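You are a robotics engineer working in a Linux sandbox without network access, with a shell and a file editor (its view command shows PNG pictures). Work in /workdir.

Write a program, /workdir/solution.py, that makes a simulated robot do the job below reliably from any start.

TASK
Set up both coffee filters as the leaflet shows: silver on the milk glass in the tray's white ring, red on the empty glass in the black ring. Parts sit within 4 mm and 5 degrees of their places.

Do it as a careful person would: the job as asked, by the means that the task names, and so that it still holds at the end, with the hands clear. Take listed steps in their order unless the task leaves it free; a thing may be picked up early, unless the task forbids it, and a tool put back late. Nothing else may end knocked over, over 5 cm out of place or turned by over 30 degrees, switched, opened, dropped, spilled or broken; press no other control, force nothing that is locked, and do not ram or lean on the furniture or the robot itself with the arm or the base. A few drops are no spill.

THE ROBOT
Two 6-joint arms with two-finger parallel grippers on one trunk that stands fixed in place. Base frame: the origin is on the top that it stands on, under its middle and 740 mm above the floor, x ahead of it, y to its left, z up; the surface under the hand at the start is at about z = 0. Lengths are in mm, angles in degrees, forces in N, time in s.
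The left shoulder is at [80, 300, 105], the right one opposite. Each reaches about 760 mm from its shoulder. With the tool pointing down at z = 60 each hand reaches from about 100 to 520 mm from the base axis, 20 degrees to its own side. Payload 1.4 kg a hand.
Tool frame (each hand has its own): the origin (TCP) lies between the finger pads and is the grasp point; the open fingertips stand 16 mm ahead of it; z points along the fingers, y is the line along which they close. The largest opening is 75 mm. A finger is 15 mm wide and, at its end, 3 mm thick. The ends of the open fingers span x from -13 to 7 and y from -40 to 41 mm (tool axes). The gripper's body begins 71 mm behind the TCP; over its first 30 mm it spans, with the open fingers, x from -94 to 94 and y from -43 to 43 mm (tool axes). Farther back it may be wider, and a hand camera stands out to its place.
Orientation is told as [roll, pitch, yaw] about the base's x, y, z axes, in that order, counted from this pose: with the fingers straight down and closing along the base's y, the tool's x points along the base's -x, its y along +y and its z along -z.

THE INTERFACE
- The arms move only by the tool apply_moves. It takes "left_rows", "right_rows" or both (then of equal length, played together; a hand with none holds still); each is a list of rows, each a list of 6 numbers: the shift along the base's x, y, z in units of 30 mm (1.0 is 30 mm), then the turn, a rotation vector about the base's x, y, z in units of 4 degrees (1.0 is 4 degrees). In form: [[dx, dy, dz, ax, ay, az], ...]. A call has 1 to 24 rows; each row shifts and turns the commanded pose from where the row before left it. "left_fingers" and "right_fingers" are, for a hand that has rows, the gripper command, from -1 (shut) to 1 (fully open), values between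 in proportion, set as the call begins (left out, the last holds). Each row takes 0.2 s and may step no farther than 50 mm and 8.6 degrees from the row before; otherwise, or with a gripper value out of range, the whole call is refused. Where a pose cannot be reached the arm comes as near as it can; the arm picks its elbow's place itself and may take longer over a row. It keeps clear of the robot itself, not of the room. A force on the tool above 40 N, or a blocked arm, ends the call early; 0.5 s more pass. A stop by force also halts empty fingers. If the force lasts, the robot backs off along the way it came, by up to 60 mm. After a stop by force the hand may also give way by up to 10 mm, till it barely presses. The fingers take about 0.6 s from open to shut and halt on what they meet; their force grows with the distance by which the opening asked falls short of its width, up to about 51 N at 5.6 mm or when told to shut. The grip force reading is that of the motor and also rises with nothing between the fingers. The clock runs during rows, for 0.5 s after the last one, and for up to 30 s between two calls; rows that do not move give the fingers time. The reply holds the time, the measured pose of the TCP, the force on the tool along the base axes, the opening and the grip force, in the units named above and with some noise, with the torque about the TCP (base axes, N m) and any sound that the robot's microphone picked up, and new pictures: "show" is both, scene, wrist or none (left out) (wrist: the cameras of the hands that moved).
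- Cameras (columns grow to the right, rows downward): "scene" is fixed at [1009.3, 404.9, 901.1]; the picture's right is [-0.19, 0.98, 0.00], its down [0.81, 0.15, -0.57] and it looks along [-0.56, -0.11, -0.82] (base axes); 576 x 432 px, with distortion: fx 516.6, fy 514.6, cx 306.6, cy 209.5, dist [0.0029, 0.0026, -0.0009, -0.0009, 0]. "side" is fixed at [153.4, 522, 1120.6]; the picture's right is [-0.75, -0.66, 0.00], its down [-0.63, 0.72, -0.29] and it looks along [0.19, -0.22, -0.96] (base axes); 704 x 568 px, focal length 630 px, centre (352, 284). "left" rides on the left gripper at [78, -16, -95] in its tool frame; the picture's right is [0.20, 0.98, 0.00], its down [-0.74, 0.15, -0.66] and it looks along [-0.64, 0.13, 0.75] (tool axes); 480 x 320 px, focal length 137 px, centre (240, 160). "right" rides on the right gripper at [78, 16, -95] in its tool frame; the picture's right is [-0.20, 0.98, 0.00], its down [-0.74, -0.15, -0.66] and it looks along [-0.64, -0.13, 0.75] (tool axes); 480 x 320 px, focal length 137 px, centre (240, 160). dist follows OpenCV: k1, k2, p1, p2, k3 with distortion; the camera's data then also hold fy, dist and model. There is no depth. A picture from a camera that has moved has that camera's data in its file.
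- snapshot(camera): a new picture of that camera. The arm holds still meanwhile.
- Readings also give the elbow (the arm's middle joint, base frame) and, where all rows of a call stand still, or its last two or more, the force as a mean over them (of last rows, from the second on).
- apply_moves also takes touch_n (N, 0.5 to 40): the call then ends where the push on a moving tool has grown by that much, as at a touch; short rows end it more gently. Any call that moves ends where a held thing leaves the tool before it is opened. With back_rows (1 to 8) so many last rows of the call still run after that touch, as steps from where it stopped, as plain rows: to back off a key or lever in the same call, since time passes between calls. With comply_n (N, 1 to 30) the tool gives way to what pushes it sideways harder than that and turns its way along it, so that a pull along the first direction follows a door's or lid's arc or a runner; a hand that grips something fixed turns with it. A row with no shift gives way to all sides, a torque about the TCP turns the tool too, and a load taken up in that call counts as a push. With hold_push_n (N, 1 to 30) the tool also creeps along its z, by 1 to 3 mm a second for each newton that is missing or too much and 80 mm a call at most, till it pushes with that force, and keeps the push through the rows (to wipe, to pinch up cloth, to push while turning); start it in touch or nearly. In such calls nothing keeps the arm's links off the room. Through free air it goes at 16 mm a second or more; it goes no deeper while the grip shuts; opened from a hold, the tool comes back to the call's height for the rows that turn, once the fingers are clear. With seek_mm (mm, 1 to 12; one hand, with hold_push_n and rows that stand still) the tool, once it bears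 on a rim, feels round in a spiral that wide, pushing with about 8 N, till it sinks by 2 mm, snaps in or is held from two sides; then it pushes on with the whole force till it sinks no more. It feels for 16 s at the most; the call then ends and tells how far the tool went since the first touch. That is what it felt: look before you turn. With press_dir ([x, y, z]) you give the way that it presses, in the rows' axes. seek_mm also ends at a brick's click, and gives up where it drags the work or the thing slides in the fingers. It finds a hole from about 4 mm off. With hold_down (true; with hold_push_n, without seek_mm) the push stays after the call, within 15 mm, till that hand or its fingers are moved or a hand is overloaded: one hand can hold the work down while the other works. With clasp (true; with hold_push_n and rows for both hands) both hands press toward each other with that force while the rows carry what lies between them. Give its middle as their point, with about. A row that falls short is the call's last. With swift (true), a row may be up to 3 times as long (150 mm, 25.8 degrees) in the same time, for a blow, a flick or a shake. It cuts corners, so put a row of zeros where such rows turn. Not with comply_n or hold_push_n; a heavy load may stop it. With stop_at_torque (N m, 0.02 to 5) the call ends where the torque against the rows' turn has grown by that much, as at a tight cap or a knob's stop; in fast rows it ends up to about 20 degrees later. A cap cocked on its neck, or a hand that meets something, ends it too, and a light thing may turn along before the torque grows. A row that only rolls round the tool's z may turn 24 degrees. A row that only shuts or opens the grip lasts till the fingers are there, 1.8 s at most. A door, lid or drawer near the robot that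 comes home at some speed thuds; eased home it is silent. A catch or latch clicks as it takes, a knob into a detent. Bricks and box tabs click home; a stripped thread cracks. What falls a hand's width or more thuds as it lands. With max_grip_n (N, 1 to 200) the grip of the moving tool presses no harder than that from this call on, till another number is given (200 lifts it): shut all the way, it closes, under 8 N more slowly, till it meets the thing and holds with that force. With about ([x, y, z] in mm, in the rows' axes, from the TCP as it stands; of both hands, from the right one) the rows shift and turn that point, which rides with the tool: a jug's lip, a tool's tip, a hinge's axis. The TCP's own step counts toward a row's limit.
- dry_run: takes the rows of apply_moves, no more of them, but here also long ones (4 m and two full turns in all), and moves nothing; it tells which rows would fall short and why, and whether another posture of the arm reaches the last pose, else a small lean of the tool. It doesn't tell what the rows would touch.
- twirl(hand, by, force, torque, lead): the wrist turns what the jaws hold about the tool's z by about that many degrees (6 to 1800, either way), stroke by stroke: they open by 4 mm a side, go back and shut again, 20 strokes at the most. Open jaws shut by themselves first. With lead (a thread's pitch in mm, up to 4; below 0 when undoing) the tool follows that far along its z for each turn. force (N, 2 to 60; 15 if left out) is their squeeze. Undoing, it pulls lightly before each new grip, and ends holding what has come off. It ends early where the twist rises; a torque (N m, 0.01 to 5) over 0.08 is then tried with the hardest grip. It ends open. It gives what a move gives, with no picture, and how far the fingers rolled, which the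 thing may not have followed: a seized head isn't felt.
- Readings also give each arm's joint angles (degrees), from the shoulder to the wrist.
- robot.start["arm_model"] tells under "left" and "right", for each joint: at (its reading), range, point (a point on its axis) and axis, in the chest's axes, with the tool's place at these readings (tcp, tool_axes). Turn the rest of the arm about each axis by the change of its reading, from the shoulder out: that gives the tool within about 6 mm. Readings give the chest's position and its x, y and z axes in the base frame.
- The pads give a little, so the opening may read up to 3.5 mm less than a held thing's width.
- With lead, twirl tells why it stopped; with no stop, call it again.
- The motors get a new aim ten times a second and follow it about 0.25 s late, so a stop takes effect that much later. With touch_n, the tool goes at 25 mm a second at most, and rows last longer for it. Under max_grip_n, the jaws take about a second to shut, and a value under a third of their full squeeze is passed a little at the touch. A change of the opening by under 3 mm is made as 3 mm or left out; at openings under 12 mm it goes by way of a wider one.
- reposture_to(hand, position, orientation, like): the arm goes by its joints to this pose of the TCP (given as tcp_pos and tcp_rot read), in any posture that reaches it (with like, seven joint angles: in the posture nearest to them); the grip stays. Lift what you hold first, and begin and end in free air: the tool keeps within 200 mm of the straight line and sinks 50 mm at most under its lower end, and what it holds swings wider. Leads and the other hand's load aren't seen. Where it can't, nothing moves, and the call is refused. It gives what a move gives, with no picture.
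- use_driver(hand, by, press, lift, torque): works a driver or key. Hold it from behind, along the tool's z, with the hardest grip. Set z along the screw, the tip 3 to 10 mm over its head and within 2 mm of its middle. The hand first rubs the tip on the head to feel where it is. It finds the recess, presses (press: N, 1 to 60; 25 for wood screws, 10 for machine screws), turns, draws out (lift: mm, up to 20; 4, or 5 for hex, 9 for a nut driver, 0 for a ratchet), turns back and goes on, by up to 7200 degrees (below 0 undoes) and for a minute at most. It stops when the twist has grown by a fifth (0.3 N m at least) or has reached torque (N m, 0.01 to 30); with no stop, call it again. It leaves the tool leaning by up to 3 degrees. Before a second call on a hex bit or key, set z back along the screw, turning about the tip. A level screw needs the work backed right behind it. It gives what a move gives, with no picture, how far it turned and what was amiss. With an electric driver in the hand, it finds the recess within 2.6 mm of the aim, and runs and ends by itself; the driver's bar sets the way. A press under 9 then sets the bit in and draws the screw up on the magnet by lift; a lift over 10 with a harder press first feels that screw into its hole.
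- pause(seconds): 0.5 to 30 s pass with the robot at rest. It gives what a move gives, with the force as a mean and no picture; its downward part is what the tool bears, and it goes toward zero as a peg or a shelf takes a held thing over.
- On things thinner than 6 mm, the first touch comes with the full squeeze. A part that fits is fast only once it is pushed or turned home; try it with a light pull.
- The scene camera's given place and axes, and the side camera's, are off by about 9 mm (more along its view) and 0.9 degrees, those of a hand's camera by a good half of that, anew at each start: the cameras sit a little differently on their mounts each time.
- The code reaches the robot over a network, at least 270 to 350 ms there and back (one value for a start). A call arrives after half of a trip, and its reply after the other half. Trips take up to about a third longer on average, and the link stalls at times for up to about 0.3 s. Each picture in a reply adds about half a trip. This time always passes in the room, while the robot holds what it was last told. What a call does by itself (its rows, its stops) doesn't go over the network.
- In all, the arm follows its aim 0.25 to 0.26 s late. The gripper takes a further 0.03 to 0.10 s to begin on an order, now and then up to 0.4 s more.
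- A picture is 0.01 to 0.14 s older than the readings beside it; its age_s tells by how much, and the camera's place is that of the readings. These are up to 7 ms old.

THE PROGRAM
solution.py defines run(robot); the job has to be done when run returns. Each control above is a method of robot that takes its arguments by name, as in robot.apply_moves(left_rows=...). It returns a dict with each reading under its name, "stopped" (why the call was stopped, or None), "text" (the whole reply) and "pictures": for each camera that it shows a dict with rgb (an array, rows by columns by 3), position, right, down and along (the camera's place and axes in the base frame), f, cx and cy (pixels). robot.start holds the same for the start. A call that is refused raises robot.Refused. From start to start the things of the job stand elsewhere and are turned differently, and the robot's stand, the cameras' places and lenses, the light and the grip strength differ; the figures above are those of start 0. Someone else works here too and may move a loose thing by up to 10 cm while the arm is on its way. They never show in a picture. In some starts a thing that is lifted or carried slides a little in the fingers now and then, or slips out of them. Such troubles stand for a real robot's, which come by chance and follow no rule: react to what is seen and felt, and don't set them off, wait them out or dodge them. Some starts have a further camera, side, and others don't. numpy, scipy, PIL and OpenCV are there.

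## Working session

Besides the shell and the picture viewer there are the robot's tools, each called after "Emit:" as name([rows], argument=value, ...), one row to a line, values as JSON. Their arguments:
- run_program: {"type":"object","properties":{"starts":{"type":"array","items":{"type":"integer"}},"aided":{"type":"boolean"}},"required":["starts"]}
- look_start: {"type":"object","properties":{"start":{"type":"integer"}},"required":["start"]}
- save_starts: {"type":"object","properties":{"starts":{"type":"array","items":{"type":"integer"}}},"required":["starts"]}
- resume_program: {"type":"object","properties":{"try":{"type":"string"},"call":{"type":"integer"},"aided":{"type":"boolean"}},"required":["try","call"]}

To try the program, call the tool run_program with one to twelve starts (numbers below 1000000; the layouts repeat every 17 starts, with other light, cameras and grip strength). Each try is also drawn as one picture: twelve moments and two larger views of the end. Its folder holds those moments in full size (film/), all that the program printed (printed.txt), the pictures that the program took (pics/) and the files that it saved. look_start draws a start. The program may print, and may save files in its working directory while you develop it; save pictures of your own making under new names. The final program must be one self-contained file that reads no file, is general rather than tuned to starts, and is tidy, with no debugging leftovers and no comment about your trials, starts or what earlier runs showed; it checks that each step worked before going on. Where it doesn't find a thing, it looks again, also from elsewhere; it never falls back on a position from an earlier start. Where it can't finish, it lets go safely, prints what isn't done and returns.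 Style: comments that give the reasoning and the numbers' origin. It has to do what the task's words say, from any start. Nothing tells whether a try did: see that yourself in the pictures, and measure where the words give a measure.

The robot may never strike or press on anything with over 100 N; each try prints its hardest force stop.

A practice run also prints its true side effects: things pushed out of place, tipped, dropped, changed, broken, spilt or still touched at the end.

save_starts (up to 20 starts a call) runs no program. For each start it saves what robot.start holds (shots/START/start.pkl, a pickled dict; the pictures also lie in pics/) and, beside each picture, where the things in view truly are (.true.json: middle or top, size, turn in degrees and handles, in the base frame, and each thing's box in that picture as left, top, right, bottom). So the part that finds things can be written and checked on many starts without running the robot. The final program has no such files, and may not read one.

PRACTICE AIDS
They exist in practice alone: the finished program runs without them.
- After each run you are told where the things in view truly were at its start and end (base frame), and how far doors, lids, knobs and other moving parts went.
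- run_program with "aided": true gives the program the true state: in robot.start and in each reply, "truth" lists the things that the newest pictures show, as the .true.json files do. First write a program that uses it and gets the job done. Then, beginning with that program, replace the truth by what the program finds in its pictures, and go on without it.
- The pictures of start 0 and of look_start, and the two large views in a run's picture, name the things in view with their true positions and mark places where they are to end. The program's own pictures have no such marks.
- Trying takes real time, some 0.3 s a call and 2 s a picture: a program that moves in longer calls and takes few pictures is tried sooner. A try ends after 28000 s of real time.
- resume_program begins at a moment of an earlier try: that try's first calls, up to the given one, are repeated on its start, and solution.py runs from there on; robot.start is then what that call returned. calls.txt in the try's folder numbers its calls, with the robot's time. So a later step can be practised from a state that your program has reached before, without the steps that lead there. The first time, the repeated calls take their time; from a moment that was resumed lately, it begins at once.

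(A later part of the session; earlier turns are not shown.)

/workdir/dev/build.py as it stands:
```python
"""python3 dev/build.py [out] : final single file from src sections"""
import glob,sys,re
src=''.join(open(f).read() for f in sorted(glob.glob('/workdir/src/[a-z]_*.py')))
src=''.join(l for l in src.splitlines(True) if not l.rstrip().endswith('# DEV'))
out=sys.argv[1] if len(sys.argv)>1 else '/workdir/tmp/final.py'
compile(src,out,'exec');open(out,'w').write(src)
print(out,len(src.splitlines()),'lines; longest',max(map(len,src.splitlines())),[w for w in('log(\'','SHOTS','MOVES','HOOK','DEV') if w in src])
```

View /workdir/tmp/m.png

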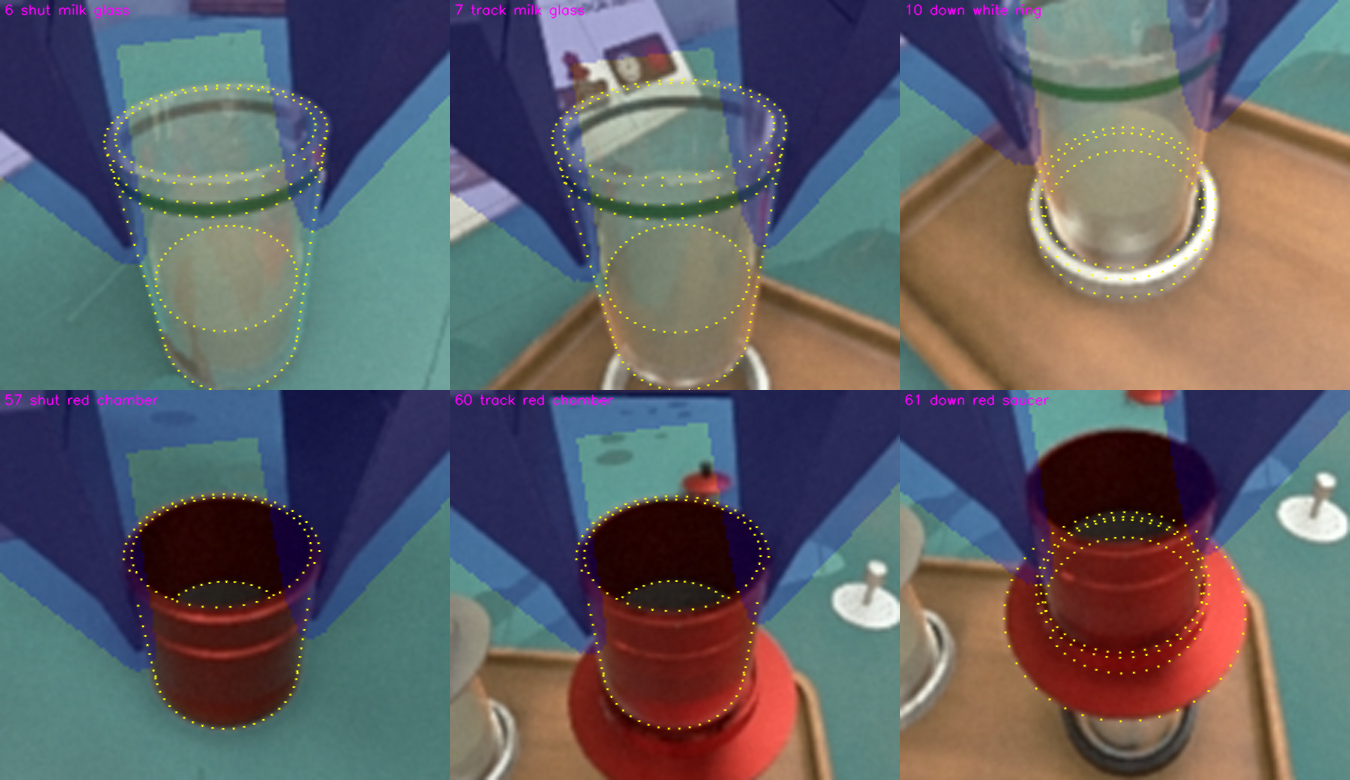

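```bash
cd /workdir && python3 dev/build.py /workdir/solution.py && cp solution.py tmp/safe_025.py && (python3 -m pyflakes solution.py 2>/dev/null || echo "no pyflakes"); sed -n 1,330p solution.py
```

```text
/workdir/solution.py 1810 lines; longest 120 []
no pyflakes
"""Sets up two Vietnamese coffee filters on their glasses, in the leaflet's order.

The arms are soft and their readings are degrees off, while the seats leave only 1 to 4 mm of
play.  So all is measured with the hand cameras: the parts' outlines are fitted to the pictures,
and each such sighting refines both the map and a model of the arm's errors.  Just before a grip
or an entry, the hand and its aim are measured in one close picture, in which what remains of
these errors cancels.  Each part is inspected in its seat before the next one is taken.

Lengths are in mm and angles in degrees.  q is an arm's joint readings, from the shoulder out.
"""
from collections import Counter
from contextlib import suppress
from dataclasses import dataclass
from functools import lru_cache
from types import SimpleNamespace

import cv2
import numpy as np
from scipy.sparse.csgraph import dijkstra
from scipy.spatial.transform import Rotation

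# ---------------------------------------------------------------------------------------
# The arms.  Link lengths and joint ranges are those of arm_model.
# ---------------------------------------------------------------------------------------
SIDE = {'left': 1, 'right': -1}
# The ranges keep 3 degrees in reserve, and the elbow bent, since a straight arm cannot be steered.
LIMITS = np.array([[-145, 170], [-85, 115], [30, 172], [-85, 85], [5, 175], [-114, 114]])
UPPER_ARM, FOREARM = 264.0, np.array([245.0, 0, 60])
WRIST, HAND = np.array([0, 0, -74.0]), np.array([-44, 0, -166.3])
DOWN = np.diag([-1.0, 1, -1])           # the tool's axes with the fingers straight down
UP = np.array([0.0, 0, 1])


def turn(axis, angle):
    """Rotation matrices about x, y or z (0, 1, 2) for any array of angles."""
    angle = np.radians(angle)
    i, j = (axis + 1) % 3, (axis + 2) % 3
    m = np.zeros(np.shape(angle) + (3, 3))
    m[..., axis, axis] = 1
    m[..., i, i] = m[..., j, j] = np.cos(angle)
    m[..., j, i] = np.sin(angle)
    m[..., i, j] = -np.sin(angle)
    return m


def twist(small):
    """Rotation matrices for small turns about x, y and z."""
    return turn(0, small[..., 0]) @ turn(1, small[..., 1]) @ turn(2, small[..., 2])


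def apply(matrix, vector):
    return (matrix @ np.asarray(vector, float)[..., None])[..., 0]


def norm(vector):
    return np.linalg.norm(vector, axis=-1)


def unit(vector):
    return vector / np.maximum(norm(vector), 1e-9)[..., None]


def bearing(vector):
    return np.degrees(np.arctan2(vector[..., 1], vector[..., 0]))


def attitude(heading, tilt, roll=0.0):
    """Tool axes with the fingers raised by tilt from straight down, toward heading."""
    return turn(2, heading) @ turn(1, -np.asarray(tilt)) @ turn(2, roll) @ DOWN


def foot(side):
    return np.array([60.0, 300.0 * side, 0.0])


def forward(side, q):
    """TCP, tool axes, and a point on and the direction of each joint's axis."""
    q = np.moveaxis(np.asarray(q, float), -1, 0)
    swing = turn(2, -side * q[0])
    shoulder = foot(side) + swing @ [20, 0, 105]
    elbow = shoulder + swing @ turn(1, q[1]) @ [0, 0, UPPER_ARM]
    wrist = elbow + swing @ turn(1, q[1] + q[2] - 90) @ FOREARM
    pitch = swing @ turn(1, q[1] + q[2] + q[3] - 180)
    knuckle = wrist + pitch @ WRIST
    hand = pitch @ turn(0, side * (q[4] - 90)) @ turn(2, side * q[5])
    across = swing[..., 1]
    points = np.stack([0 * elbow + foot(side), shoulder, elbow, wrist, knuckle, knuckle], -2)
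    axes = np.stack([-side * swing[..., 2], across, across, across,
                     side * pitch[..., 0], side * hand[..., 2]], -2)
    return knuckle + hand @ HAND, hand @ DOWN, points, axes


def inverse(side, position, axes):
    """Joint angles (elbow up) for a tool pose; NaN where the arm is too short."""
    hand = axes @ DOWN
    knuckle = position - hand @ HAND - foot(side)
    swing = bearing(knuckle)
    m = turn(2, -swing) @ hand
    pitch = np.arctan2(m[..., 0, 2], m[..., 2, 2])
    out = norm(knuckle[..., :2]) - 20 - WRIST[2] * np.sin(pitch)
    up = knuckle[..., 2] - 105 - WRIST[2] * np.cos(pitch)
    fore = norm(FOREARM)
    cosine = (out ** 2 + up ** 2 - UPPER_ARM ** 2 - fore ** 2) / (2 * UPPER_ARM * fore)
    bend = np.arccos(np.where(np.abs(cosine) < 1, cosine, np.nan))
    lift = np.arctan2(out, up) - np.arctan2(fore * np.sin(bend), UPPER_ARM + fore * cosine)
    elbow = bend + np.arctan2(FOREARM[2], FOREARM[0])
    return np.degrees(np.stack([
        -side * np.radians(swing), lift, elbow, pitch + np.pi - lift - elbow,
        np.pi / 2 - side * np.arcsin(np.clip(m[..., 1, 2], -1, 1)),
        side * np.arctan2(m[..., 1, 0], m[..., 1, 1])], -1))


def refined(side, q, position, axes):
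    """Joint readings are rounded to 0.1 degrees; the reading of the tool's pose adds what was lost."""
    tcp, tool, points, directions = forward(side, q)
    slopes = np.c_[np.radians(np.cross(directions, tcp - points)), directions]
    misses = np.r_[position - tcp, Rotation.from_matrix(axes @ tool.T).as_rotvec(degrees=True)]
    return q + np.linalg.solve(slopes @ slopes.T + np.eye(6), slopes @ misses)


def in_range(q):
    return np.all((q > LIMITS[:, 0]) & (q < LIMITS[:, 1]), axis=-1)


def gravity_load(side, q, payload=0.0):
    """Torque of the links' weights about each joint (N m), from rough link masses (kg)."""
    _, tool, points, axes = forward(side, q)
    p = np.moveaxis(points, -2, 0)
    links = [((p[1] + p[2]) / 2, 1.47), ((p[2] + p[3]) / 2, 0.98), (0.3 * p[3] + 0.7 * p[4], 0.47),
             (p[4] + 20 * tool[..., 2], 0.4), (p[4] + 75 * tool[..., 2], 0.5), (p[4] + 166 * tool[..., 2], payload)]
    load = np.zeros(np.shape(q))
    for last, (centre, mass) in enumerate(links, 1):
        torque = np.cross(centre[..., None, :] - points, [0, 0, -9.81e-3 * mass])
        load[..., :last + 1] += (torque * axes).sum(-1)[..., :last + 1]
    return load


# The readings come from the motors, so the true pose differs from them.  The difference is
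# described by the numbers below, which are fitted to the pictures while the job is done.
# Each row: what it is, its usual value and its spread, both measured on this kind of arm.
OFFSET, SHIFT, LEAN = slice(0, 6), slice(6, 9), slice(9, 12)
CAMERA_SHIFT, CAMERA_TURN, SAG, PLAY = slice(12, 15), slice(15, 18), slice(18, 24), slice(24, 30)
USUAL, SPREAD = np.hstack([
    [[0] * 6, [0.5, 0.6, 0.6, 3, 2.5, 2.5]],                            # zero of each joint
    [[0] * 3, [15] * 3],                                                # place of the foot
    [[0, -0.9, 0], [0.4, 0.4, 0.3]],                                    # lean of the foot
    [[0] * 3, [4] * 3],                                                 # camera on its mount
    [[0] * 3, [0.4] * 3],
    [[0, 0.05, 0.04, 0.4, 0.3, 0], [0.001, 0.03, 0.03, 0.2, 0.2, 0.001]],   # degrees per N m
    [[0.15, 0.03, 0.02, 0.02, 0.06, 0.07], [0.07, 0.03, 0.03, 0.04, 0.05, 0.05]]])  # gear play


class Arm:
    """What is known of one arm: its errors, and where it was last sent and last read."""

    def __init__(self, name):
        self.name, self.side = name, SIDE[name]
        self.errors = USUAL.copy()
        self.mount = np.array([78, -16 * self.side, -95.3])      # the camera as given, in tool axes
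        along = unit(np.array([-0.6428, 0.1335 * self.side, 0.7544]))
        right = unit(np.cross(along, UP))
        self.lens = np.array([right, np.cross(along, right), along])
        self.q = self.width = None                               # the last readings
        self.aim = self.command = None                           # the last order, as joints and as a pose
        self.held = self.table = None                            # its load; the table's colour in its camera
        self.slack = np.zeros(6)                                 # the side each gear's play lies on
        # Friction and bias of the unloaded joints, as is usual for them; each move refines both.
        self.friction, self.bias = np.array([0.53, 0.37, 0.45, 0.67, 0.69, 0.69]), np.zeros(6)
        self.moves = np.zeros(6)

    def lag(self, q):
        """A joint comes to rest short of its aim: by so much either way, about this middle.
        Its friction grows with its load, and it gives way to weight that the robot does not know of.
        The factors are degrees per N m, measured for each joint; only a glass (0.2 kg) weighs enough."""
        own = gravity_load(self.side, q)
        load = gravity_load(self.side, q, 0.2 if self.held and self.held.name.endswith('glass') else 0)
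        return (self.friction + np.abs(load) * [0, 0.11, 0.11, 0.43, 0.33, 0],
                self.bias - own * [0, 0.02, 0.03, 0.09, 0.55, 0] - (load - own) * [0, 0.48, 0.34, 2, 1, 0])

    def true_joints(self, q, slack=0.0, errors=None):
        e = self.errors if errors is None else errors
        return q + e[..., OFFSET] + e[..., SAG] * gravity_load(self.side, q) + e[..., PLAY] * slack

    def stand(self, points, errors=None):
        """Moves points from where the foot is said to stand to where it does."""
        e = self.errors if errors is None else errors
        return foot(self.side) + e[..., SHIFT] + apply(twist(e[..., LEAN]), points - foot(self.side))

    def tool(self, q, slack=0.0, errors=None):
        """True TCP and tool axes at readings q."""
        e = self.errors if errors is None else errors
        position, axes = forward(self.side, self.true_joints(q, slack, e))[:2]
        return self.stand(position, e), twist(e[..., LEAN]) @ axes

    def camera(self, q, slack=0.0, errors=None):
        """True place of the camera, and its right, down and along as rows."""
        e = self.errors if errors is None else errors
        position, axes = self.tool(q, slack, e)
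        lens = self.lens @ np.swapaxes(axes @ twist(e[..., CAMERA_TURN]), -1, -2)
        return position + apply(axes, self.mount + e[..., CAMERA_SHIFT]), lens

    def joints_for(self, position, axes):
        """The readings at which the tool truly has this pose."""
        back = twist(self.errors[LEAN]).T
        position = foot(self.side) + apply(back, position - foot(self.side) - self.errors[SHIFT])
        true = inverse(self.side, position, back @ axes)
        q = true - self.errors[OFFSET]
        return q + true - self.true_joints(q)

    def point(self, q, point):
        """Where a point given in tool axes truly is."""
        position, axes = self.tool(q, self.slack)
        return position + apply(axes, point)

    def raised(self, q, point, height):
        """The readings with the point that much higher by the shoulder alone."""
        lever = norm((self.point(q, point) - foot(self.side))[..., :2]) - 20
        return q - np.degrees(height / lever)[..., None] * np.eye(6)[1]

    def steered(self, q, point, target, shoulder=True):
        """The readings that bring the point to the target by the two wrist joints, which swing it,
        and the shoulder, which lowers it; what these cannot do is left undone."""
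        joints = np.eye(6)[[1, 3, 4]] * [[shoulder], [1], [1]]
        for _ in range(3):           # Newton steps, damped so that a joint left out stays still
            here = self.point(q, point)
            slopes = (self.point(q + 0.01 * joints, point) - here) / 0.01
            q = q + np.linalg.solve(slopes @ slopes.T + 0.3 * np.eye(3), slopes @ (target - here)) @ joints
        return q


# ---------------------------------------------------------------------------------------
# The parts.  All are bodies of revolution; points are (radius, height above the underside),
# measured in close pictures.
# ---------------------------------------------------------------------------------------
# Which half of a circle shows.  An end of a glass shows whole from its own side, else by its near half.
NEAR, FAR, ALL, END = 1, -1, 0, None


class Shape:
    """section: the solid's cross-section; circles: the edges that show, with the half that
    does; walls: mantles that give a straight outline; spots: where which colour lies, as
    (colour, radius, height, angle to either side of the camera's direction).  A clear part
    hides none of its own edges."""

    def __init__(self, section, circles, walls, spots, clear=False):
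        self.section, self.circles, self.walls, self.spots = np.array(section, float), circles, walls, spots
        self.radius, self.height = self.section.max(0)
        self.middle = np.mean([z for _, z, _ in circles])
        solid = np.zeros((400, 240), np.uint8)                       # cells of 0.25 mm
        if not clear:
            cv2.fillPoly(solid, [np.int32(self.section * 64)], 1, shift=4)
        self.solid = cv2.erode(solid, np.ones((3, 3), np.uint8))

    def hides(self, points, eye):
        """Whether the part lies between these points and the eye (in its own frame)."""
        steps = points[:, None] + unit(eye - points)[:, None] * np.arange(1.0, 100)[:, None]
        r, z = norm(steps[..., :2]) * 4, steps[..., 2] * 4
        return self.solid[np.int32(np.clip(z, 0, 399)), np.int32(np.clip(r, 0, 239))].any(1)

    def outline(self, eye, count, sunk=None):
        """Points and tangents of the edges that show from the eye, with the part sunk so far
        into another."""
        facing, away = np.arctan2(eye[1], eye[0]), norm(eye[:2])
        points, tangents = [], []
        for r, z, half in self.circles:
            n = count if r > 15 else count // 3          # a knob's circle is a third as long
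            a = (np.arange(n) + 0.5) * 2 * np.pi / n
            if half is END:
                half = ALL if (eye[2] - z) * (z - self.middle) > 0 else NEAR
            elif half == FAR and eye[2] < z:             # from below, a top edge shows by its near half
                half = NEAR
            a = facing + a[half * (np.cos(a) * away - r) >= 0]
            points.append(np.c_[r * np.cos(a), r * np.sin(a), z + 0 * a])
            tangents.append(np.c_[-np.sin(a), np.cos(a), 0 * a])
        for r0, z0, r1, z1 in self.walls:
            slope = (r1 - r0) / (z1 - z0)
            graze = (r0 + slope * (eye[2] - z0)) / away
            n = max(2, int((z1 - z0) * count / 200))
            z = z0 + (np.arange(n) + 0.5) * (z1 - z0) / n
            for a in facing + np.arccos(graze) * np.array([1, -1]) if abs(graze) < 1 else ():
                out = np.array([np.cos(a), np.sin(a), 0])
                points.append(np.outer(r0 + slope * (z - z0), out) + np.outer(z, UP))
                tangents.append(np.tile(slope * out + UP, (n, 1)))
        points, tangents = np.vstack(points), np.vstack(tangents)
        shown = ~self.hides(points, eye) & (points[:, 2] >= (sunk or 0))
        return points[shown], tangents[shown]


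def circle(radius, height, angles):
    angles = np.radians(angles)
    return np.c_[radius * np.cos(angles), radius * np.sin(angles), height + 0 * angles]


def glass(filling):
    milk = [(23.2, 28, ALL)] if filling == 'milk' else []
    return Shape([(0, 0), (24.1, 0), (29, 82), (0, 82)],
                 [(29, 82, END), (26.2, 82, END), (28.4, 73, NEAR), (28.7, 77, NEAR), (24.1, 0, END)] + milk,
                 [(24.1, 0, 29, 82)], [(filling, 10, 28, 150), ('band', 28.5, 75, 50), ('table', 35, 0, 90)], True)


def ring(colour):
    return Shape([(28.6, 0), (32, 0), (32, 10), (28.6, 10)],
                 [(32, 0, ALL), (32, 10, ALL), (28.6, 10, ALL), (28.6, 0, ALL)], [],
                 [(colour, 30.3, 9, 160), ('wood', 43, 0, 110), ('wood', 0, 2, 0)])


def filter_parts(colour, paint, wall):
    saucer = Shape([(0, 0), (24, 0), (24, 7), (42, 7), (42, 9), (29.4, 9), (29.4, 18), (27.8, 18), (27.8, 8), (0, 8)],
                   [(42, 7, NEAR), (42, 9, FAR), (29.4, 9, ALL), (29.4, 18, ALL), (27.8, 18, ALL), (27.8, 8, ALL)],
                   [(29.4, 9, 29.4, 18)], [(paint, 36, 9, 120), (paint, 10, 14, 150), ('table', 52, 0, 110)])
    chamber = Shape([(0, 0), (24.6, 0), (25, 52), (23.8, 52), (23.8, 16.4), (0, 16.4)],
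                    [(24.6, 0, ALL), (25.9, 52, FAR), (23.8, 52, ALL), (23.8, 16.4, ALL)],
                    [(24.7, 0, 25, 52)], [(wall, 25, 24, 50), ('dark', 10, 52, 150), ('table', 35, 0, 90)])
    tamper = Shape([(0, 0), (22.7, 0), (22.7, 2), (2.9, 2), (2.9, 25), (5.9, 25), (5.9, 38), (0, 38)],
                   [(22.7, 0, NEAR), (22.7, 2, FAR), (5.4, 38, FAR)], [(2.9, 2, 2.9, 25), (5.9, 25, 5.9, 38)],
                   [(paint, 15, 2, 140), (wall, 0, 32, 0), ('table', 31, 0, 120)])
    lid = Shape([(0, 0), (22, 0), (22, 7), (28.4, 7), (28.4, 8.3), (6.9, 13), (6.9, 31), (0, 31)],
                [(28.4, 7.5, NEAR), (28.4, 8.3, FAR), (5.9, 13, NEAR), (5.9, 31, FAR)], [(6.9, 13, 6.9, 31)],
                [(paint, 21, 10, 120), ('black', 0, 25, 0), ('table', 38, 0, 110)])
    return {f'{colour} {kind}': shape for kind, shape in
            (('saucer', saucer), ('chamber', chamber), ('tamper', tamper), ('lid', lid))}


PARTS = {'milk glass': glass('milk'), 'empty glass': glass('clear'),
         **filter_parts('silver', 'pale', 'steel'), **filter_parts('red', 'red', 'red')}
RINGS = {'white ring': ring('white'), 'black ring': ring('black')}
SHAPES = {**PARTS, **RINGS}
TRAY_FLOOR = 9.0                        # above the table

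# Colours are told from that of the table top, which takes out each camera's cast and gain:
```

```bash
cd /workdir && sed -n 330,770p solution.py
```

```text
# Colours are told from that of the table top, which takes out each camera's cast and gain:
# ranges of log(red / green), log(blue / green) and log(green), less the table's.
COLOURS = {'table': [(-9, 0.15), (-0.15, 9), (-9, 9)], 'red': [(0.9, 9), (-9, 9), (-9, 9)],
           'pale': [(0.27, 0.65), (-0.18, 9), (-0.4, 9)], 'steel': [(0.15, 0.75), (-0.3, 9), (-9, 9)],
           'dark': [(0.28, 9), (-9, 9), (-9, -0.3)], 'black': [(0.2, 0.85), (-0.22, 9), (-9, -0.4)],
           'white': [(0.25, 0.6), (-0.15, 9), (0, 9)], 'wood': [(0.5, 1.0), (-9, -0.16), (-9, 9)],
           'milk': [(0.27, 0.6), (-0.25, -0.08), (0, 9)], 'band': [(-9, 0.35), (-9, -0.1), (-9, -0.1)],
           'clear': [(0.12, 0.5), (-0.09, 9), (-0.3, 0.3)], 'paper': [(0.35, 0.65), (-0.16, 9), (0.05, 9)]}


def likeness(tint, colour):
    """1 within the colour's ranges, fading out beyond them over about the pictures' grain."""
    low, high = np.float32(COLOURS[colour]).T
    beyond = np.maximum(np.maximum(low - tint, tint - high), 0) / np.float32([0.08, 0.05, 0.15])
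    return np.exp(-0.5 * (beyond ** 2).sum(-1))


@lru_cache(None)
def template(name, elevation, sunk):
    """Outline and spots as seen from 250 mm along +x, so many degrees above the table.  Colours
    are needed only to tell the parts apart while they stand on the table (sunk is None)."""
    shape = SHAPES[name]
    eye = turn(1, -elevation) @ [250, 0, 0] + shape.middle * UP
    spots = [(colour, circle(r, z, np.linspace(-spread, spread, 6 if r else 1)))
             for colour, r, z, spread in (shape.spots if sunk is None else [])]
    return *shape.outline(eye, 24, sunk), spots


def finger_corners(width):
    """Corners of both fingers in tool axes: wedges, straight on the camera's side."""
    corners = np.array([[7, 0, 16], [-5, 0, 16], [7, 3, 16], [-5, 3, 16], [7, 6, -2], [-41, 0, -20],
                        [-80, 0, -45], [-98, 0, -55], [-98, 20, -55], [7, 26, -42], [7, 26, -66], [7, 0, -66]])
    return [(corners + [0, width / 2, 0]) * [1, sign, 1] for sign in (1, -1)]


def skin(held):
    """Points on the outside of a held part, in tool axes."""
    points = np.vstack([circle(r, z, np.arange(0, 360, 22.5)) for r, z in SHAPES[held.name].section if r > 20])
    return held.place + points @ frame_about(held.axis).T


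def box_corners(x, y, z):
    return np.array([[a, b, c] for a in x for b in y for c in z], float)


def sample(image, pixels, how=cv2.INTER_LINEAR):
    """Values of an image at an (n, m, 2) array of pixels; 0 outside it."""
    pixels = np.float32(np.clip(pixels, -9, 9999))
    return np.concatenate([cv2.remap(image, pixels[i:i + 30000], None, how) for i in range(0, len(pixels), 30000)])


def raw_tint(rgb):
    """Colours as logarithms; the 6 grey levels that are added keep the grain of dark pixels small."""
    log = np.log(cv2.GaussianBlur(np.float32(rgb), (0, 0), 0.6) + 6)
    return np.dstack([log[..., 0] - log[..., 1], log[..., 2] - log[..., 1], log[..., 1]])


class View:
    """One picture of a hand camera, with the means to find the parts in it."""

    def __init__(self, arm, picture):
        self.arm, self.q, self.slack, self.width = arm, arm.q, arm.slack, arm.width
        self.f, self.centre = picture['f'], np.array([picture['cx'], picture['cy']]) - 0.5
        self.rgb, self.kept = picture['rgb'], {}
        self.place()

    def place(self, held=None):
        """Takes up the arm's newest calibration, and marks where the hand and its load are in the way."""
        self.eye, self.lens = self.arm.camera(self.q, self.slack)
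        self.tcp, self.axes = self.arm.tool(self.q, self.slack)
        self.open = np.ones(self.rgb.shape[:2], np.float32)
        body = [box_corners((-98, 7), (-44, 44), (-56, -70)), box_corners((-75, -12), (-46, 46), (-60, -140))]
        for corners in finger_corners(self.width) + body + ([skin(held)] if held else []):
            self.cover(self.tcp + corners @ self.axes.T)
        return self

    def cover(self, points):
        """Leaves out the pixels of a convex body, and 3 more all round."""
        points = points[(points - self.eye) @ self.lens[2] > 5]
        if len(points) > 2:
            hull = cv2.convexHull(np.int32(np.clip(self.pixels(points), -5000, 5000) * 16))
            cv2.fillConvexPoly(self.open, hull, 0, shift=4)
            cv2.polylines(self.open, [hull], True, 0, 6, shift=4)

    def table_tint(self):
        """The table is the least red thing in the half of the picture that looks down, and
        fills more than a third of it."""
        tint = raw_tint(self.rgb)[:len(self.rgb) // 2].reshape(-1, 3)
        return np.median(tint[tint[:, 0] < np.percentile(tint[:, 0], 35)], axis=0)

    def develop(self, table):
        """Colours relative to the table, and each pixel's edge direction as a doubled angle."""
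        own = self.table_tint()
        if abs(own[0] - table[0]) < 0.08:
            table = np.r_[table[:2], own[2]]                 # exposure differs between pictures
        self.tint = raw_tint(self.rgb) - np.float32(table)
        self.image = cv2.GaussianBlur(np.float32(self.rgb), (0, 0), 0.6) * np.float32(150 / np.exp(table[2]))
        smooth = cv2.GaussianBlur(self.image, (0, 0), 0.6)
        gx, gy = (cv2.Sobel(smooth, -1, i, 1 - i, scale=1 / 8) for i in (1, 0))
        xx, yy, xy = (gx * gx).sum(2), (gy * gy).sum(2), (gx * gy).sum(2)
        # The smoothest 30 % of a picture show only its grain; an edge is 2.5 times as steep.
        self.grain = max(3.0, 2.5 * np.sqrt(np.percentile(xx + yy, 30)))
        self.edges = np.dstack([xx - yy, 2 * xy]) / np.float32(xx + yy + self.grain ** 2)[..., None]
        return self

    def moved_since(self, earlier, held):
        """Whether the edges on a held part, which rides with the camera, have moved by a pixel or
        more.  24 pixels are some 20 mm, about the length by which the pads overlap a part."""
        on_part = self.place().open - self.place(held).open
        pattern = (earlier.edges * on_part[..., None])[24:-24, 24:-24]
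        match = cv2.matchTemplate(self.edges, pattern, cv2.TM_CCORR)
        return match.max() > 1.1 * match[24, 24]     # a pixel's shift costs about a tenth of the match

    def pixels(self, points):
        seen = (points - self.eye) @ self.lens.T
        return seen[..., :2] / np.maximum(seen[..., 2:], 1) * self.f + self.centre

    def ground(self, pixels, height=0.0):
        """Where the rays of these pixels meet a level plane (far away if they do not)."""
        rays = np.c_[(pixels - self.centre) / self.f, np.ones(len(pixels))] @ self.lens
        return self.eye + rays * ((height - self.eye[2]) / np.minimum(rays[:, 2], -1e-3))[:, None]

    def shows(self, points):
        return sample(self.open, self.pixels(points)[:, None])[:, 0] > 0.5

    def busy(self, points):
        """Whether these points show within 12 pixels or so of edges; bare table gives under 0.12."""
        return sample(cv2.blur(norm(self.edges), (25, 25)) * self.open, self.pixels(points)[:, None])[:, 0] > 0.12

    def across(self, points, tangents):
        """Pixels of outline points, and the outline's normals there."""
        pixels = self.pixels(points)
        return pixels, unit(self.pixels(points + 0.5 * tangents) - pixels)[..., ::-1] * [-1, 1]

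    def agreement(self, pixels, normals):
        """How well the picture's edges follow outlines (0 to 1), and what share is in view.
        With less than 40 % in view an outline cannot get the full score."""
        edges, seen = sample(self.edges, pixels), sample(self.open, pixels)
        x, y = normals[..., 0], normals[..., 1]
        total = (seen * (edges[..., 0] * (x * x - y * y) + edges[..., 1] * 2 * x * y)).sum(1)
        return total / np.maximum(seen.sum(1), 0.4 * seen.shape[1]), seen.mean(1)

    def scores(self, name, places, sunk=None, axis=UP):
        """How much the picture looks like this part at each place, and the share in view."""
        frame = frame_about(axis)
        to_eye = (self.eye - places - SHAPES[name].middle * axis) @ frame
        elevations = np.int32(np.degrees(np.arcsin(unit(to_eye)[:, 2])) // 6 * 6 + 3)
        scores, shares = np.zeros((2, len(places)))
        for elevation in np.unique(elevations):
            points, tangents, spots = template(name, int(elevation), sunk)
            chosen = np.flatnonzero(elevations == elevation)
            facing = np.swapaxes(frame @ turn(2, bearing(to_eye[chosen])), 1, 2)
            colours = np.ones(len(chosen))
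            for colour, spot in spots:
                pixels = self.pixels(places[chosen, None] + spot @ facing)
                seen = sample(self.open, pixels)
                match = (seen * likeness(sample(self.tint, pixels), colour)).sum(1)
                # A spot out of view counts for 0.8, and one of the wrong colour for 0.2.
                colours *= np.sqrt(np.maximum((match + 0.1) / (seen.sum(1) + 0.15), 0.04))
            if len(places) > 1000:                    # in a wide search colour sifts first
                chosen, facing, colours = (a[colours > 0.3] for a in (chosen, facing, colours))
            if len(chosen):
                edges, shares[chosen] = self.agreement(*self.across(places[chosen, None] + points @ facing,
                                                                    tangents @ facing))
                scores[chosen] = np.maximum(edges, 0) * colours
        return scores, shares

    def best_near(self, name, place, reach, sunk=None, axis=UP):
        """The best place within reach of a guess, on a grid of about a pixel."""
        step = max(norm(place - self.eye) / self.f, reach / 25)
        steps = np.arange(-np.ceil(reach / step), np.ceil(reach / step) + 1) * step
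        sight = place + SHAPES[name].middle * axis - self.eye
        if norm(sight) < 200 and abs(unit(sight)[2]) < 0.3:          # seen from the side, height tells most
            places = place + box_corners(steps, [0], 2 * steps) @ turn(2, bearing(sight) + 90).T
        else:
            places = place + box_corners(steps, steps, [0])
        scores, shares = self.scores(name, places, sunk, axis)
        best = np.argmax(scores * np.minimum(shares + 0.4, 1))
        return places[best], scores[best], shares[best]

    def best_pose(self, name, middle, axis, sunk, shifts, leans, pivot):
        """The fit of a part that may have shifted by any of the shifts and, about the pivot,
        turned by any of the leans (rotation vectors).  A smaller change is preferred a little."""
        shape, frame = SHAPES[name], frame_about(axis)
        points, tangents = shape.outline((self.eye - middle) @ frame + shape.middle * UP, 36, sunk)
        points, tangents = middle - pivot + (points - shape.middle * UP) @ frame.T, tangents @ frame.T
        turns, merits = Rotation.from_rotvec(leans, degrees=True).as_matrix(), []
        for turned in turns:
            pixels, normals = self.across(pivot + points @ turned.T + shifts[:, None], tangents @ turned.T)
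            merits.append(self.agreement(pixels, normals)[0])
        merits = np.array(merits) - 0.004 * (norm(leans)[:, None] + norm(shifts))    # per degree and mm
        i, j = np.unravel_index(np.argmax(merits), merits.shape)
        middle, axis = pivot + turns[i] @ (middle - pivot) + shifts[j], turns[i] @ axis
        return self.fit(name, middle - shape.middle * axis, axis, sunk, lean=4, shift=4)

    def guesses(self, name, count=3):
        """The likeliest places for a part on all the table in view, up to 750 mm away, where the
        smallest part is still 8 pixels wide."""
        rows, columns = self.open.shape
        pixels = box_corners(np.arange(0, columns, 2), np.arange(0, rows, 2), [0])[:, :2]
        middle = SHAPES[name].middle
        places = self.ground(pixels, middle + (TRAY_FLOOR if name in RINGS else 0))
        places = places[self.busy(places) & (norm(places - self.eye) < 750)] - middle * UP
        scores, shares = self.scores(name, places)
        scores, found = scores * np.minimum(shares + 0.2, 1), []
        while len(found) < count and len(places) and scores.max() > 0.12:
            place = places[np.argmax(scores)]
            scores[norm(places - place) < 50] = 0
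            found.append(self.best_near(name, place, 6))
        return found

    def guessed(self, name):
        """The guesses, searched for once and then kept by their pixels as calibration improves."""
        middle = SHAPES[name].middle * UP
        if name not in self.kept:
            self.kept[name] = [(self.pixels(place + middle), (place + middle)[2], score, share)
                               for place, score, share in self.guesses(name)]
        return [(self.ground(pixel[None], height)[0] - middle, score, share)
                for pixel, height, score, share in self.kept[name]]

    def nearest_edges(self, pixels, normals, reach):
        """Distance along each normal to the edge nearby, and whether there is one.  Among plain
        edges (25 grey levels a pixel) the nearest wins; a parabola places it between the samples."""
        steps = np.arange(-reach - 0.5, reach + 0.6, 0.25)
        values = sample(self.image, pixels[:, None] + normals[:, None] * steps[:, None], cv2.INTER_LANCZOS4)
        slope, steps = norm(values[:, 2:] - values[:, :-2]) * 2, steps[1:-1]
        left, mid, right = slope[:, :-2], slope[:, 1:-1], slope[:, 2:]
        merit = ((mid > left) & (mid >= right)) * np.minimum(mid, 25) * np.exp(-1.4 * (steps[1:-1] / reach) ** 2)
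        left, mid, right = (a[np.arange(len(a)), merit.argmax(1)] for a in (left, mid, right))
        shift = steps[1 + merit.argmax(1)] + 0.125 * (left - right) / np.minimum(left - 2 * mid + right, -1e-6)
        return shift, (merit.max(1) > 0) & (mid > self.grain)

    def fit(self, name, place, axis=UP, sunk=None, lean=1.5, shift=15.0, reaches=(2.0, 1.5, 1.0, 1.0)):
        """Fits a part's outline to the edges, from a guess that is good to about a pixel.

        lean and shift are how far the axis and the place may be from the guess.  The result
        has the spread of the part's middle, which is widest along the line of sight."""
        shape = SHAPES[name]
        first = frame = frame_about(axis)
        start = middle = place + shape.middle * axis
        change, prior = np.zeros(5), np.array([shift] * 3 + [lean] * 2) ** -2.0
        count = int(np.clip(9000 / norm(middle - self.eye), 24, 72))
        for reach in reaches:
            points, tangents = shape.outline((self.eye - middle) @ frame + shape.middle * UP, count, sunk)
            arms = (points - shape.middle * UP) @ frame.T
            pixels, normals = self.across(middle + arms, tangents @ frame.T)
            seen = sample(cv2.erode(self.open, None, borderValue=0, iterations=2), pixels[:, None])[:, 0] > 0.5
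            misses, found = self.nearest_edges(pixels, normals, reach)
            depth = np.maximum((middle + arms - self.eye) @ self.lens[2], 1)
            pull = np.c_[normals * self.f, -(normals * (pixels - self.centre)).sum(1)] @ self.lens / depth[:, None]
            slopes = np.c_[pull, np.radians(np.cross(arms, pull) @ first[:, :2])]
            step = np.zeros(5)
            for _ in range(4):                       # edges are good to half a pixel, some are strays
                weights = seen * found / 0.5 ** 2 / (1 + ((misses - slopes @ step) / (0.4 * reach)) ** 2)
                information = slopes.T @ (slopes * weights[:, None]) + np.diag(prior)
                step = np.linalg.solve(information, slopes.T @ (weights * misses) - prior * change)
            change += step
            middle, frame = start + change[:3], first @ twist(np.r_[change[3:], 0])
        quality, share = self.agreement(pixels[None], normals[None])
        return SimpleNamespace(name=name, view=self, middle=middle, axis=frame[:, 2],
                               place=middle - shape.middle * frame[:, 2], quality=quality[0], share=share[0],
                               spread=np.linalg.inv(information)[:3, :3])


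def frame_about(axis):
    """Axes whose z is the given one."""
    across = unit(np.cross(axis, np.eye(3)[np.argmin(np.abs(axis))]))
    return np.c_[across, np.cross(axis, across), axis]


# ---------------------------------------------------------------------------------------
# The map: where the things are, fitted together with the arms' errors.
# ---------------------------------------------------------------------------------------
class Mark:
    """A thing at rest in one place.  Each sighting of it also calibrates the arm that saw it."""

    def __init__(self, name, place, level, seat=None, sunk=None, axis=UP):
        self.name, self.shape, self.place = name, SHAPES[name], np.array(place, float)
        self.level, self.seat, self.sunk = level, seat, sunk     # how high it rests, in what, and how deep
        self.axis, self.lying, self.sightings = axis, axis[2] < 0.5, []
        self.checked = self.amiss = False        # measured from several sides; found to sit badly

    def add(self, fit):
        view = fit.view
        seen = view.lens @ (fit.middle - view.eye)
        # Beyond the edge noise: 0.3 px across, the arm's 0.3 mm, and 2.5 % in a depth told by size.
        spread = (view.lens @ fit.spread @ view.lens.T + np.outer(seen, seen) * 0.025 ** 2
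                  + np.eye(3) * (0.3 ** 2 + (0.3 * norm(seen) / view.f) ** 2))
        self.sightings.append((view.arm, view.q, view.slack, seen, np.linalg.inv(np.linalg.cholesky(spread))))

    @property
    def middle(self):
        return self.place + self.shape.middle * self.axis


def fused(fits, middle, spreads):
    """The best estimate of a part's middle from close fits and from where it is expected, give or
    take these spreads along x, y and z.  Close up, size tells the depth to about 1.2 %."""
    information, pull = np.diag(np.power(spreads, -2.0)), np.zeros(3)
    for fit in fits:
        sight = fit.middle - fit.view.eye
        depth = 0.05 if fit.name.endswith('tamper') else 0.012       # its bevel may pass for its edge
        weight = np.linalg.inv(fit.spread + np.outer(sight, sight) * depth ** 2 + 0.15 ** 2 * np.eye(3))
        information, pull = information + weight, pull + weight @ (fit.middle - middle)
    return middle + np.linalg.solve(information, pull)


def adjust(arms, marks, tolerances=(2.5, 2.5)):
    """Least squares over the arms' errors and the marks' places; sightings that miss by more
    than the tolerance (in their own spreads) count less and less."""
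    marks, size = [mark for mark in marks if mark.sightings], len(USUAL)
    first = size * len(arms)
    for tolerance in tolerances:
        information = np.diag(np.r_[np.tile(SPREAD ** -2.0, len(arms)), np.tile([1e-6, 1e-6, 0.5 ** -2], len(marks))])
        pull = -information @ np.concatenate([arm.errors - USUAL for arm in arms]
                                             + [(mark.place[2] - mark.level) * UP for mark in marks])
        for a, arm in enumerate(arms):
            rows = [(m, mark.middle, *sighting[1:])
                    for m, mark in enumerate(marks) for sighting in mark.sightings if sighting[0] is arm]
            if not rows:
                continue
            index, middles, q, slack, seen, scale = (np.array(column) for column in zip(*rows))
            trials = arm.errors + np.vstack([np.zeros(size), 1e-3 * np.eye(size)])
            eyes, lenses = arm.camera(q, slack, trials[:, None])
            misses = apply(scale, apply(lenses, middles - eyes) - seen)
            slopes = np.zeros((len(rows), 3, len(pull)))
            slopes[:, :, a * size:(a + 1) * size] = np.moveaxis(misses[1:] - misses[0], 0, -1) / 1e-3
            for row, m in enumerate(index):
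                slopes[row, :, first + 3 * m:first + 3 * m + 3] = scale[row] @ lenses[0, row]
            weights = np.repeat(1 / (1 + (norm(misses[0]) / tolerance) ** 2), 3)
            slopes = slopes.reshape(-1, len(pull))
            information += slopes.T @ (slopes * weights[:, None])
            pull -= slopes.T @ (weights * misses[0].ravel())
        step = np.linalg.solve(information, pull)
        for a, arm in enumerate(arms):
            arm.errors = arm.errors + step[a * size:(a + 1) * size]
        for mark, move in zip(marks, step[first:].reshape(-1, 3)):
            mark.place = mark.place + move


def level_of(name):
    return TRAY_FLOOR if name in RINGS else 0.0


def first_calibration(arms, views):
    """Each thing is there only once, so its surest guesses in different pictures belong together,
    although arms that are degrees off put them up to 100 mm apart.  The tolerance is then drawn
    in step by step, which sheds the wrong guesses."""
    marks = []
    for name in SHAPES:
        sure = [(view, place, score) for view in views for place, score, share in view.guessed(name)[:1]
                if score > 0.55 and share > 0.7]
        if sure:
            centre = max((place for _, place, _ in sure),
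                         key=lambda c: sum(score ** 3 for _, place, score in sure if norm(place - c) < 60))
            marks.append(Mark(name, centre, level_of(name)))
            for view, place, _ in sure:
                if norm(place - centre) < 100:
                    marks[-1].add(view.fit(name, place, lean=4, shift=30, reaches=(3, 2, 1.5, 1)))
    adjust(arms, marks, (60, 30, 15, 8, 4, 2.5, 2.5))


def evidence(views, name, place):
    """The three best pictures' say on a guess: a stain or a mirror image fits from one side only."""
    middle = (place + SHAPES[name].middle * UP)[None]
    found = [view.best_near(name, place, 2 + norm(place - view.eye) / 70) for view in views
             if norm(place - view.eye) < 800 and view.shows(middle)[0]]
    found = sorted(((score * min(1, share + 0.2), place) for place, score, share in found), key=lambda f: -f[0])[:3]
    weights = [weight * score for weight, (score, _) in zip((0.45, 0.33, 0.22), found)]
    if sum(weights) == 0:
        return 0, place
    return sum(weights), np.average([place for _, place in found], axis=0, weights=weights)


def has_room(name, place, marks):
    """Two things cannot stand in one place; 8 mm allow for the errors of both marks."""
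    return all(norm((place - mark.middle)[:2]) > SHAPES[name].radius + mark.shape.radius - 8 for mark in marks)


def identify(views, names, taken=()):
    """Marks for those of the named things that the pictures show, surest first, one to a place.
    Even a glass, the faintest of them, scores over 0.5, so 0.4 leaves a margin."""
    options, marks = [], {}
    for name in names:
        tried = []
        guesses = [guess for view in views for guess in view.guessed(name)]
        for place, score, _ in sorted(guesses, key=lambda guess: -guess[1] * guess[2]):
            if len(tried) < 8 and all(norm(place - other) > 15 for other in tried):
                tried.append(place)
                options.append((name, *evidence(views, name, place)))
    for name, score, place in sorted(options, key=lambda option: -option[1]):
        if name not in marks and score > 0.4 and has_room(name, place, [*marks.values(), *taken]):
            marks[name] = Mark(name, place, level_of(name))
    return marks


def on_its_side(name, spot, heading):
    """The mark of a part that lies on its mantle over this spot, with its mouth toward heading."""
    low, _, high, length = SHAPES[name].walls[0]
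    axis = turn(2, heading) @ unit(np.array([length, 0, high - low]))
    return Mark(name, (spot - axis * length / 2) * [1, 1, 0] + low * UP, low, None, 0, axis)


def find_lying(views, name, spots):
    """The mark of a part that has toppled and lies over one of these spots, or None.  The three
    best pictures must agree on it.  The second, finer round also tries it end for end."""
    spots, headings = spots[sum(view.busy(spots + 25 * UP) for view in views) >= 3], np.arange(0, 360, 6)
    for _ in range(2):
        if not len(spots):
            return None
        merits = []
        for heading in headings:
            mark = on_its_side(name, np.zeros(3), heading)
            scores, shares = np.stack([view.scores(name, spots + mark.place, 0, mark.axis) for view in views], 1)
            merits.append(np.sort(scores * np.minimum(shares + 0.2, 1), axis=0)[-3:].mean(0))
        i, j = np.unravel_index(np.argmax(merits), np.shape(merits))
        mark = on_its_side(name, spots[j], headings[i])
        spots = spots[j] + box_corners(*[np.arange(-8, 9)] * 2, [0])
        headings = headings[i] + np.r_[-9:10:1.5, 171:190:1.5]
    return mark if merits[i][j] > 0.37 else None     # about midway between a glass (0.5) and clutter (0.25)


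def measure(view, mark, reach=2.0, share=0.6, least=0.4):
    """The fit of a thing if that share of it shows within reach of its mark with at least this
    score, else None.  The mark may be off by another degree (1 / 70) as seen from the camera.
    Beyond 520 mm the edges blur together; within 240 mm the outline alone counts, as a glint on
    the metal may hide its colour."""
    distance = norm(mark.place - view.eye)
    sunk = 0 if mark.sunk is None and distance < 240 else mark.sunk
    if distance > 520 or view.scores(mark.name, mark.place[None], sunk, mark.axis)[1] < share - 0.1:
        return None
    place, score, shown = view.best_near(mark.name, mark.place, reach + distance / 70, sunk, mark.axis)
    if score < least or shown < share:
        return None
    fit = view.fit(mark.name, place, mark.axis, mark.sunk)
    return fit if fit.quality > least + 0.05 else None


# ---------------------------------------------------------------------------------------
# The room: what the arms must stay clear of.
# ---------------------------------------------------------------------------------------
```

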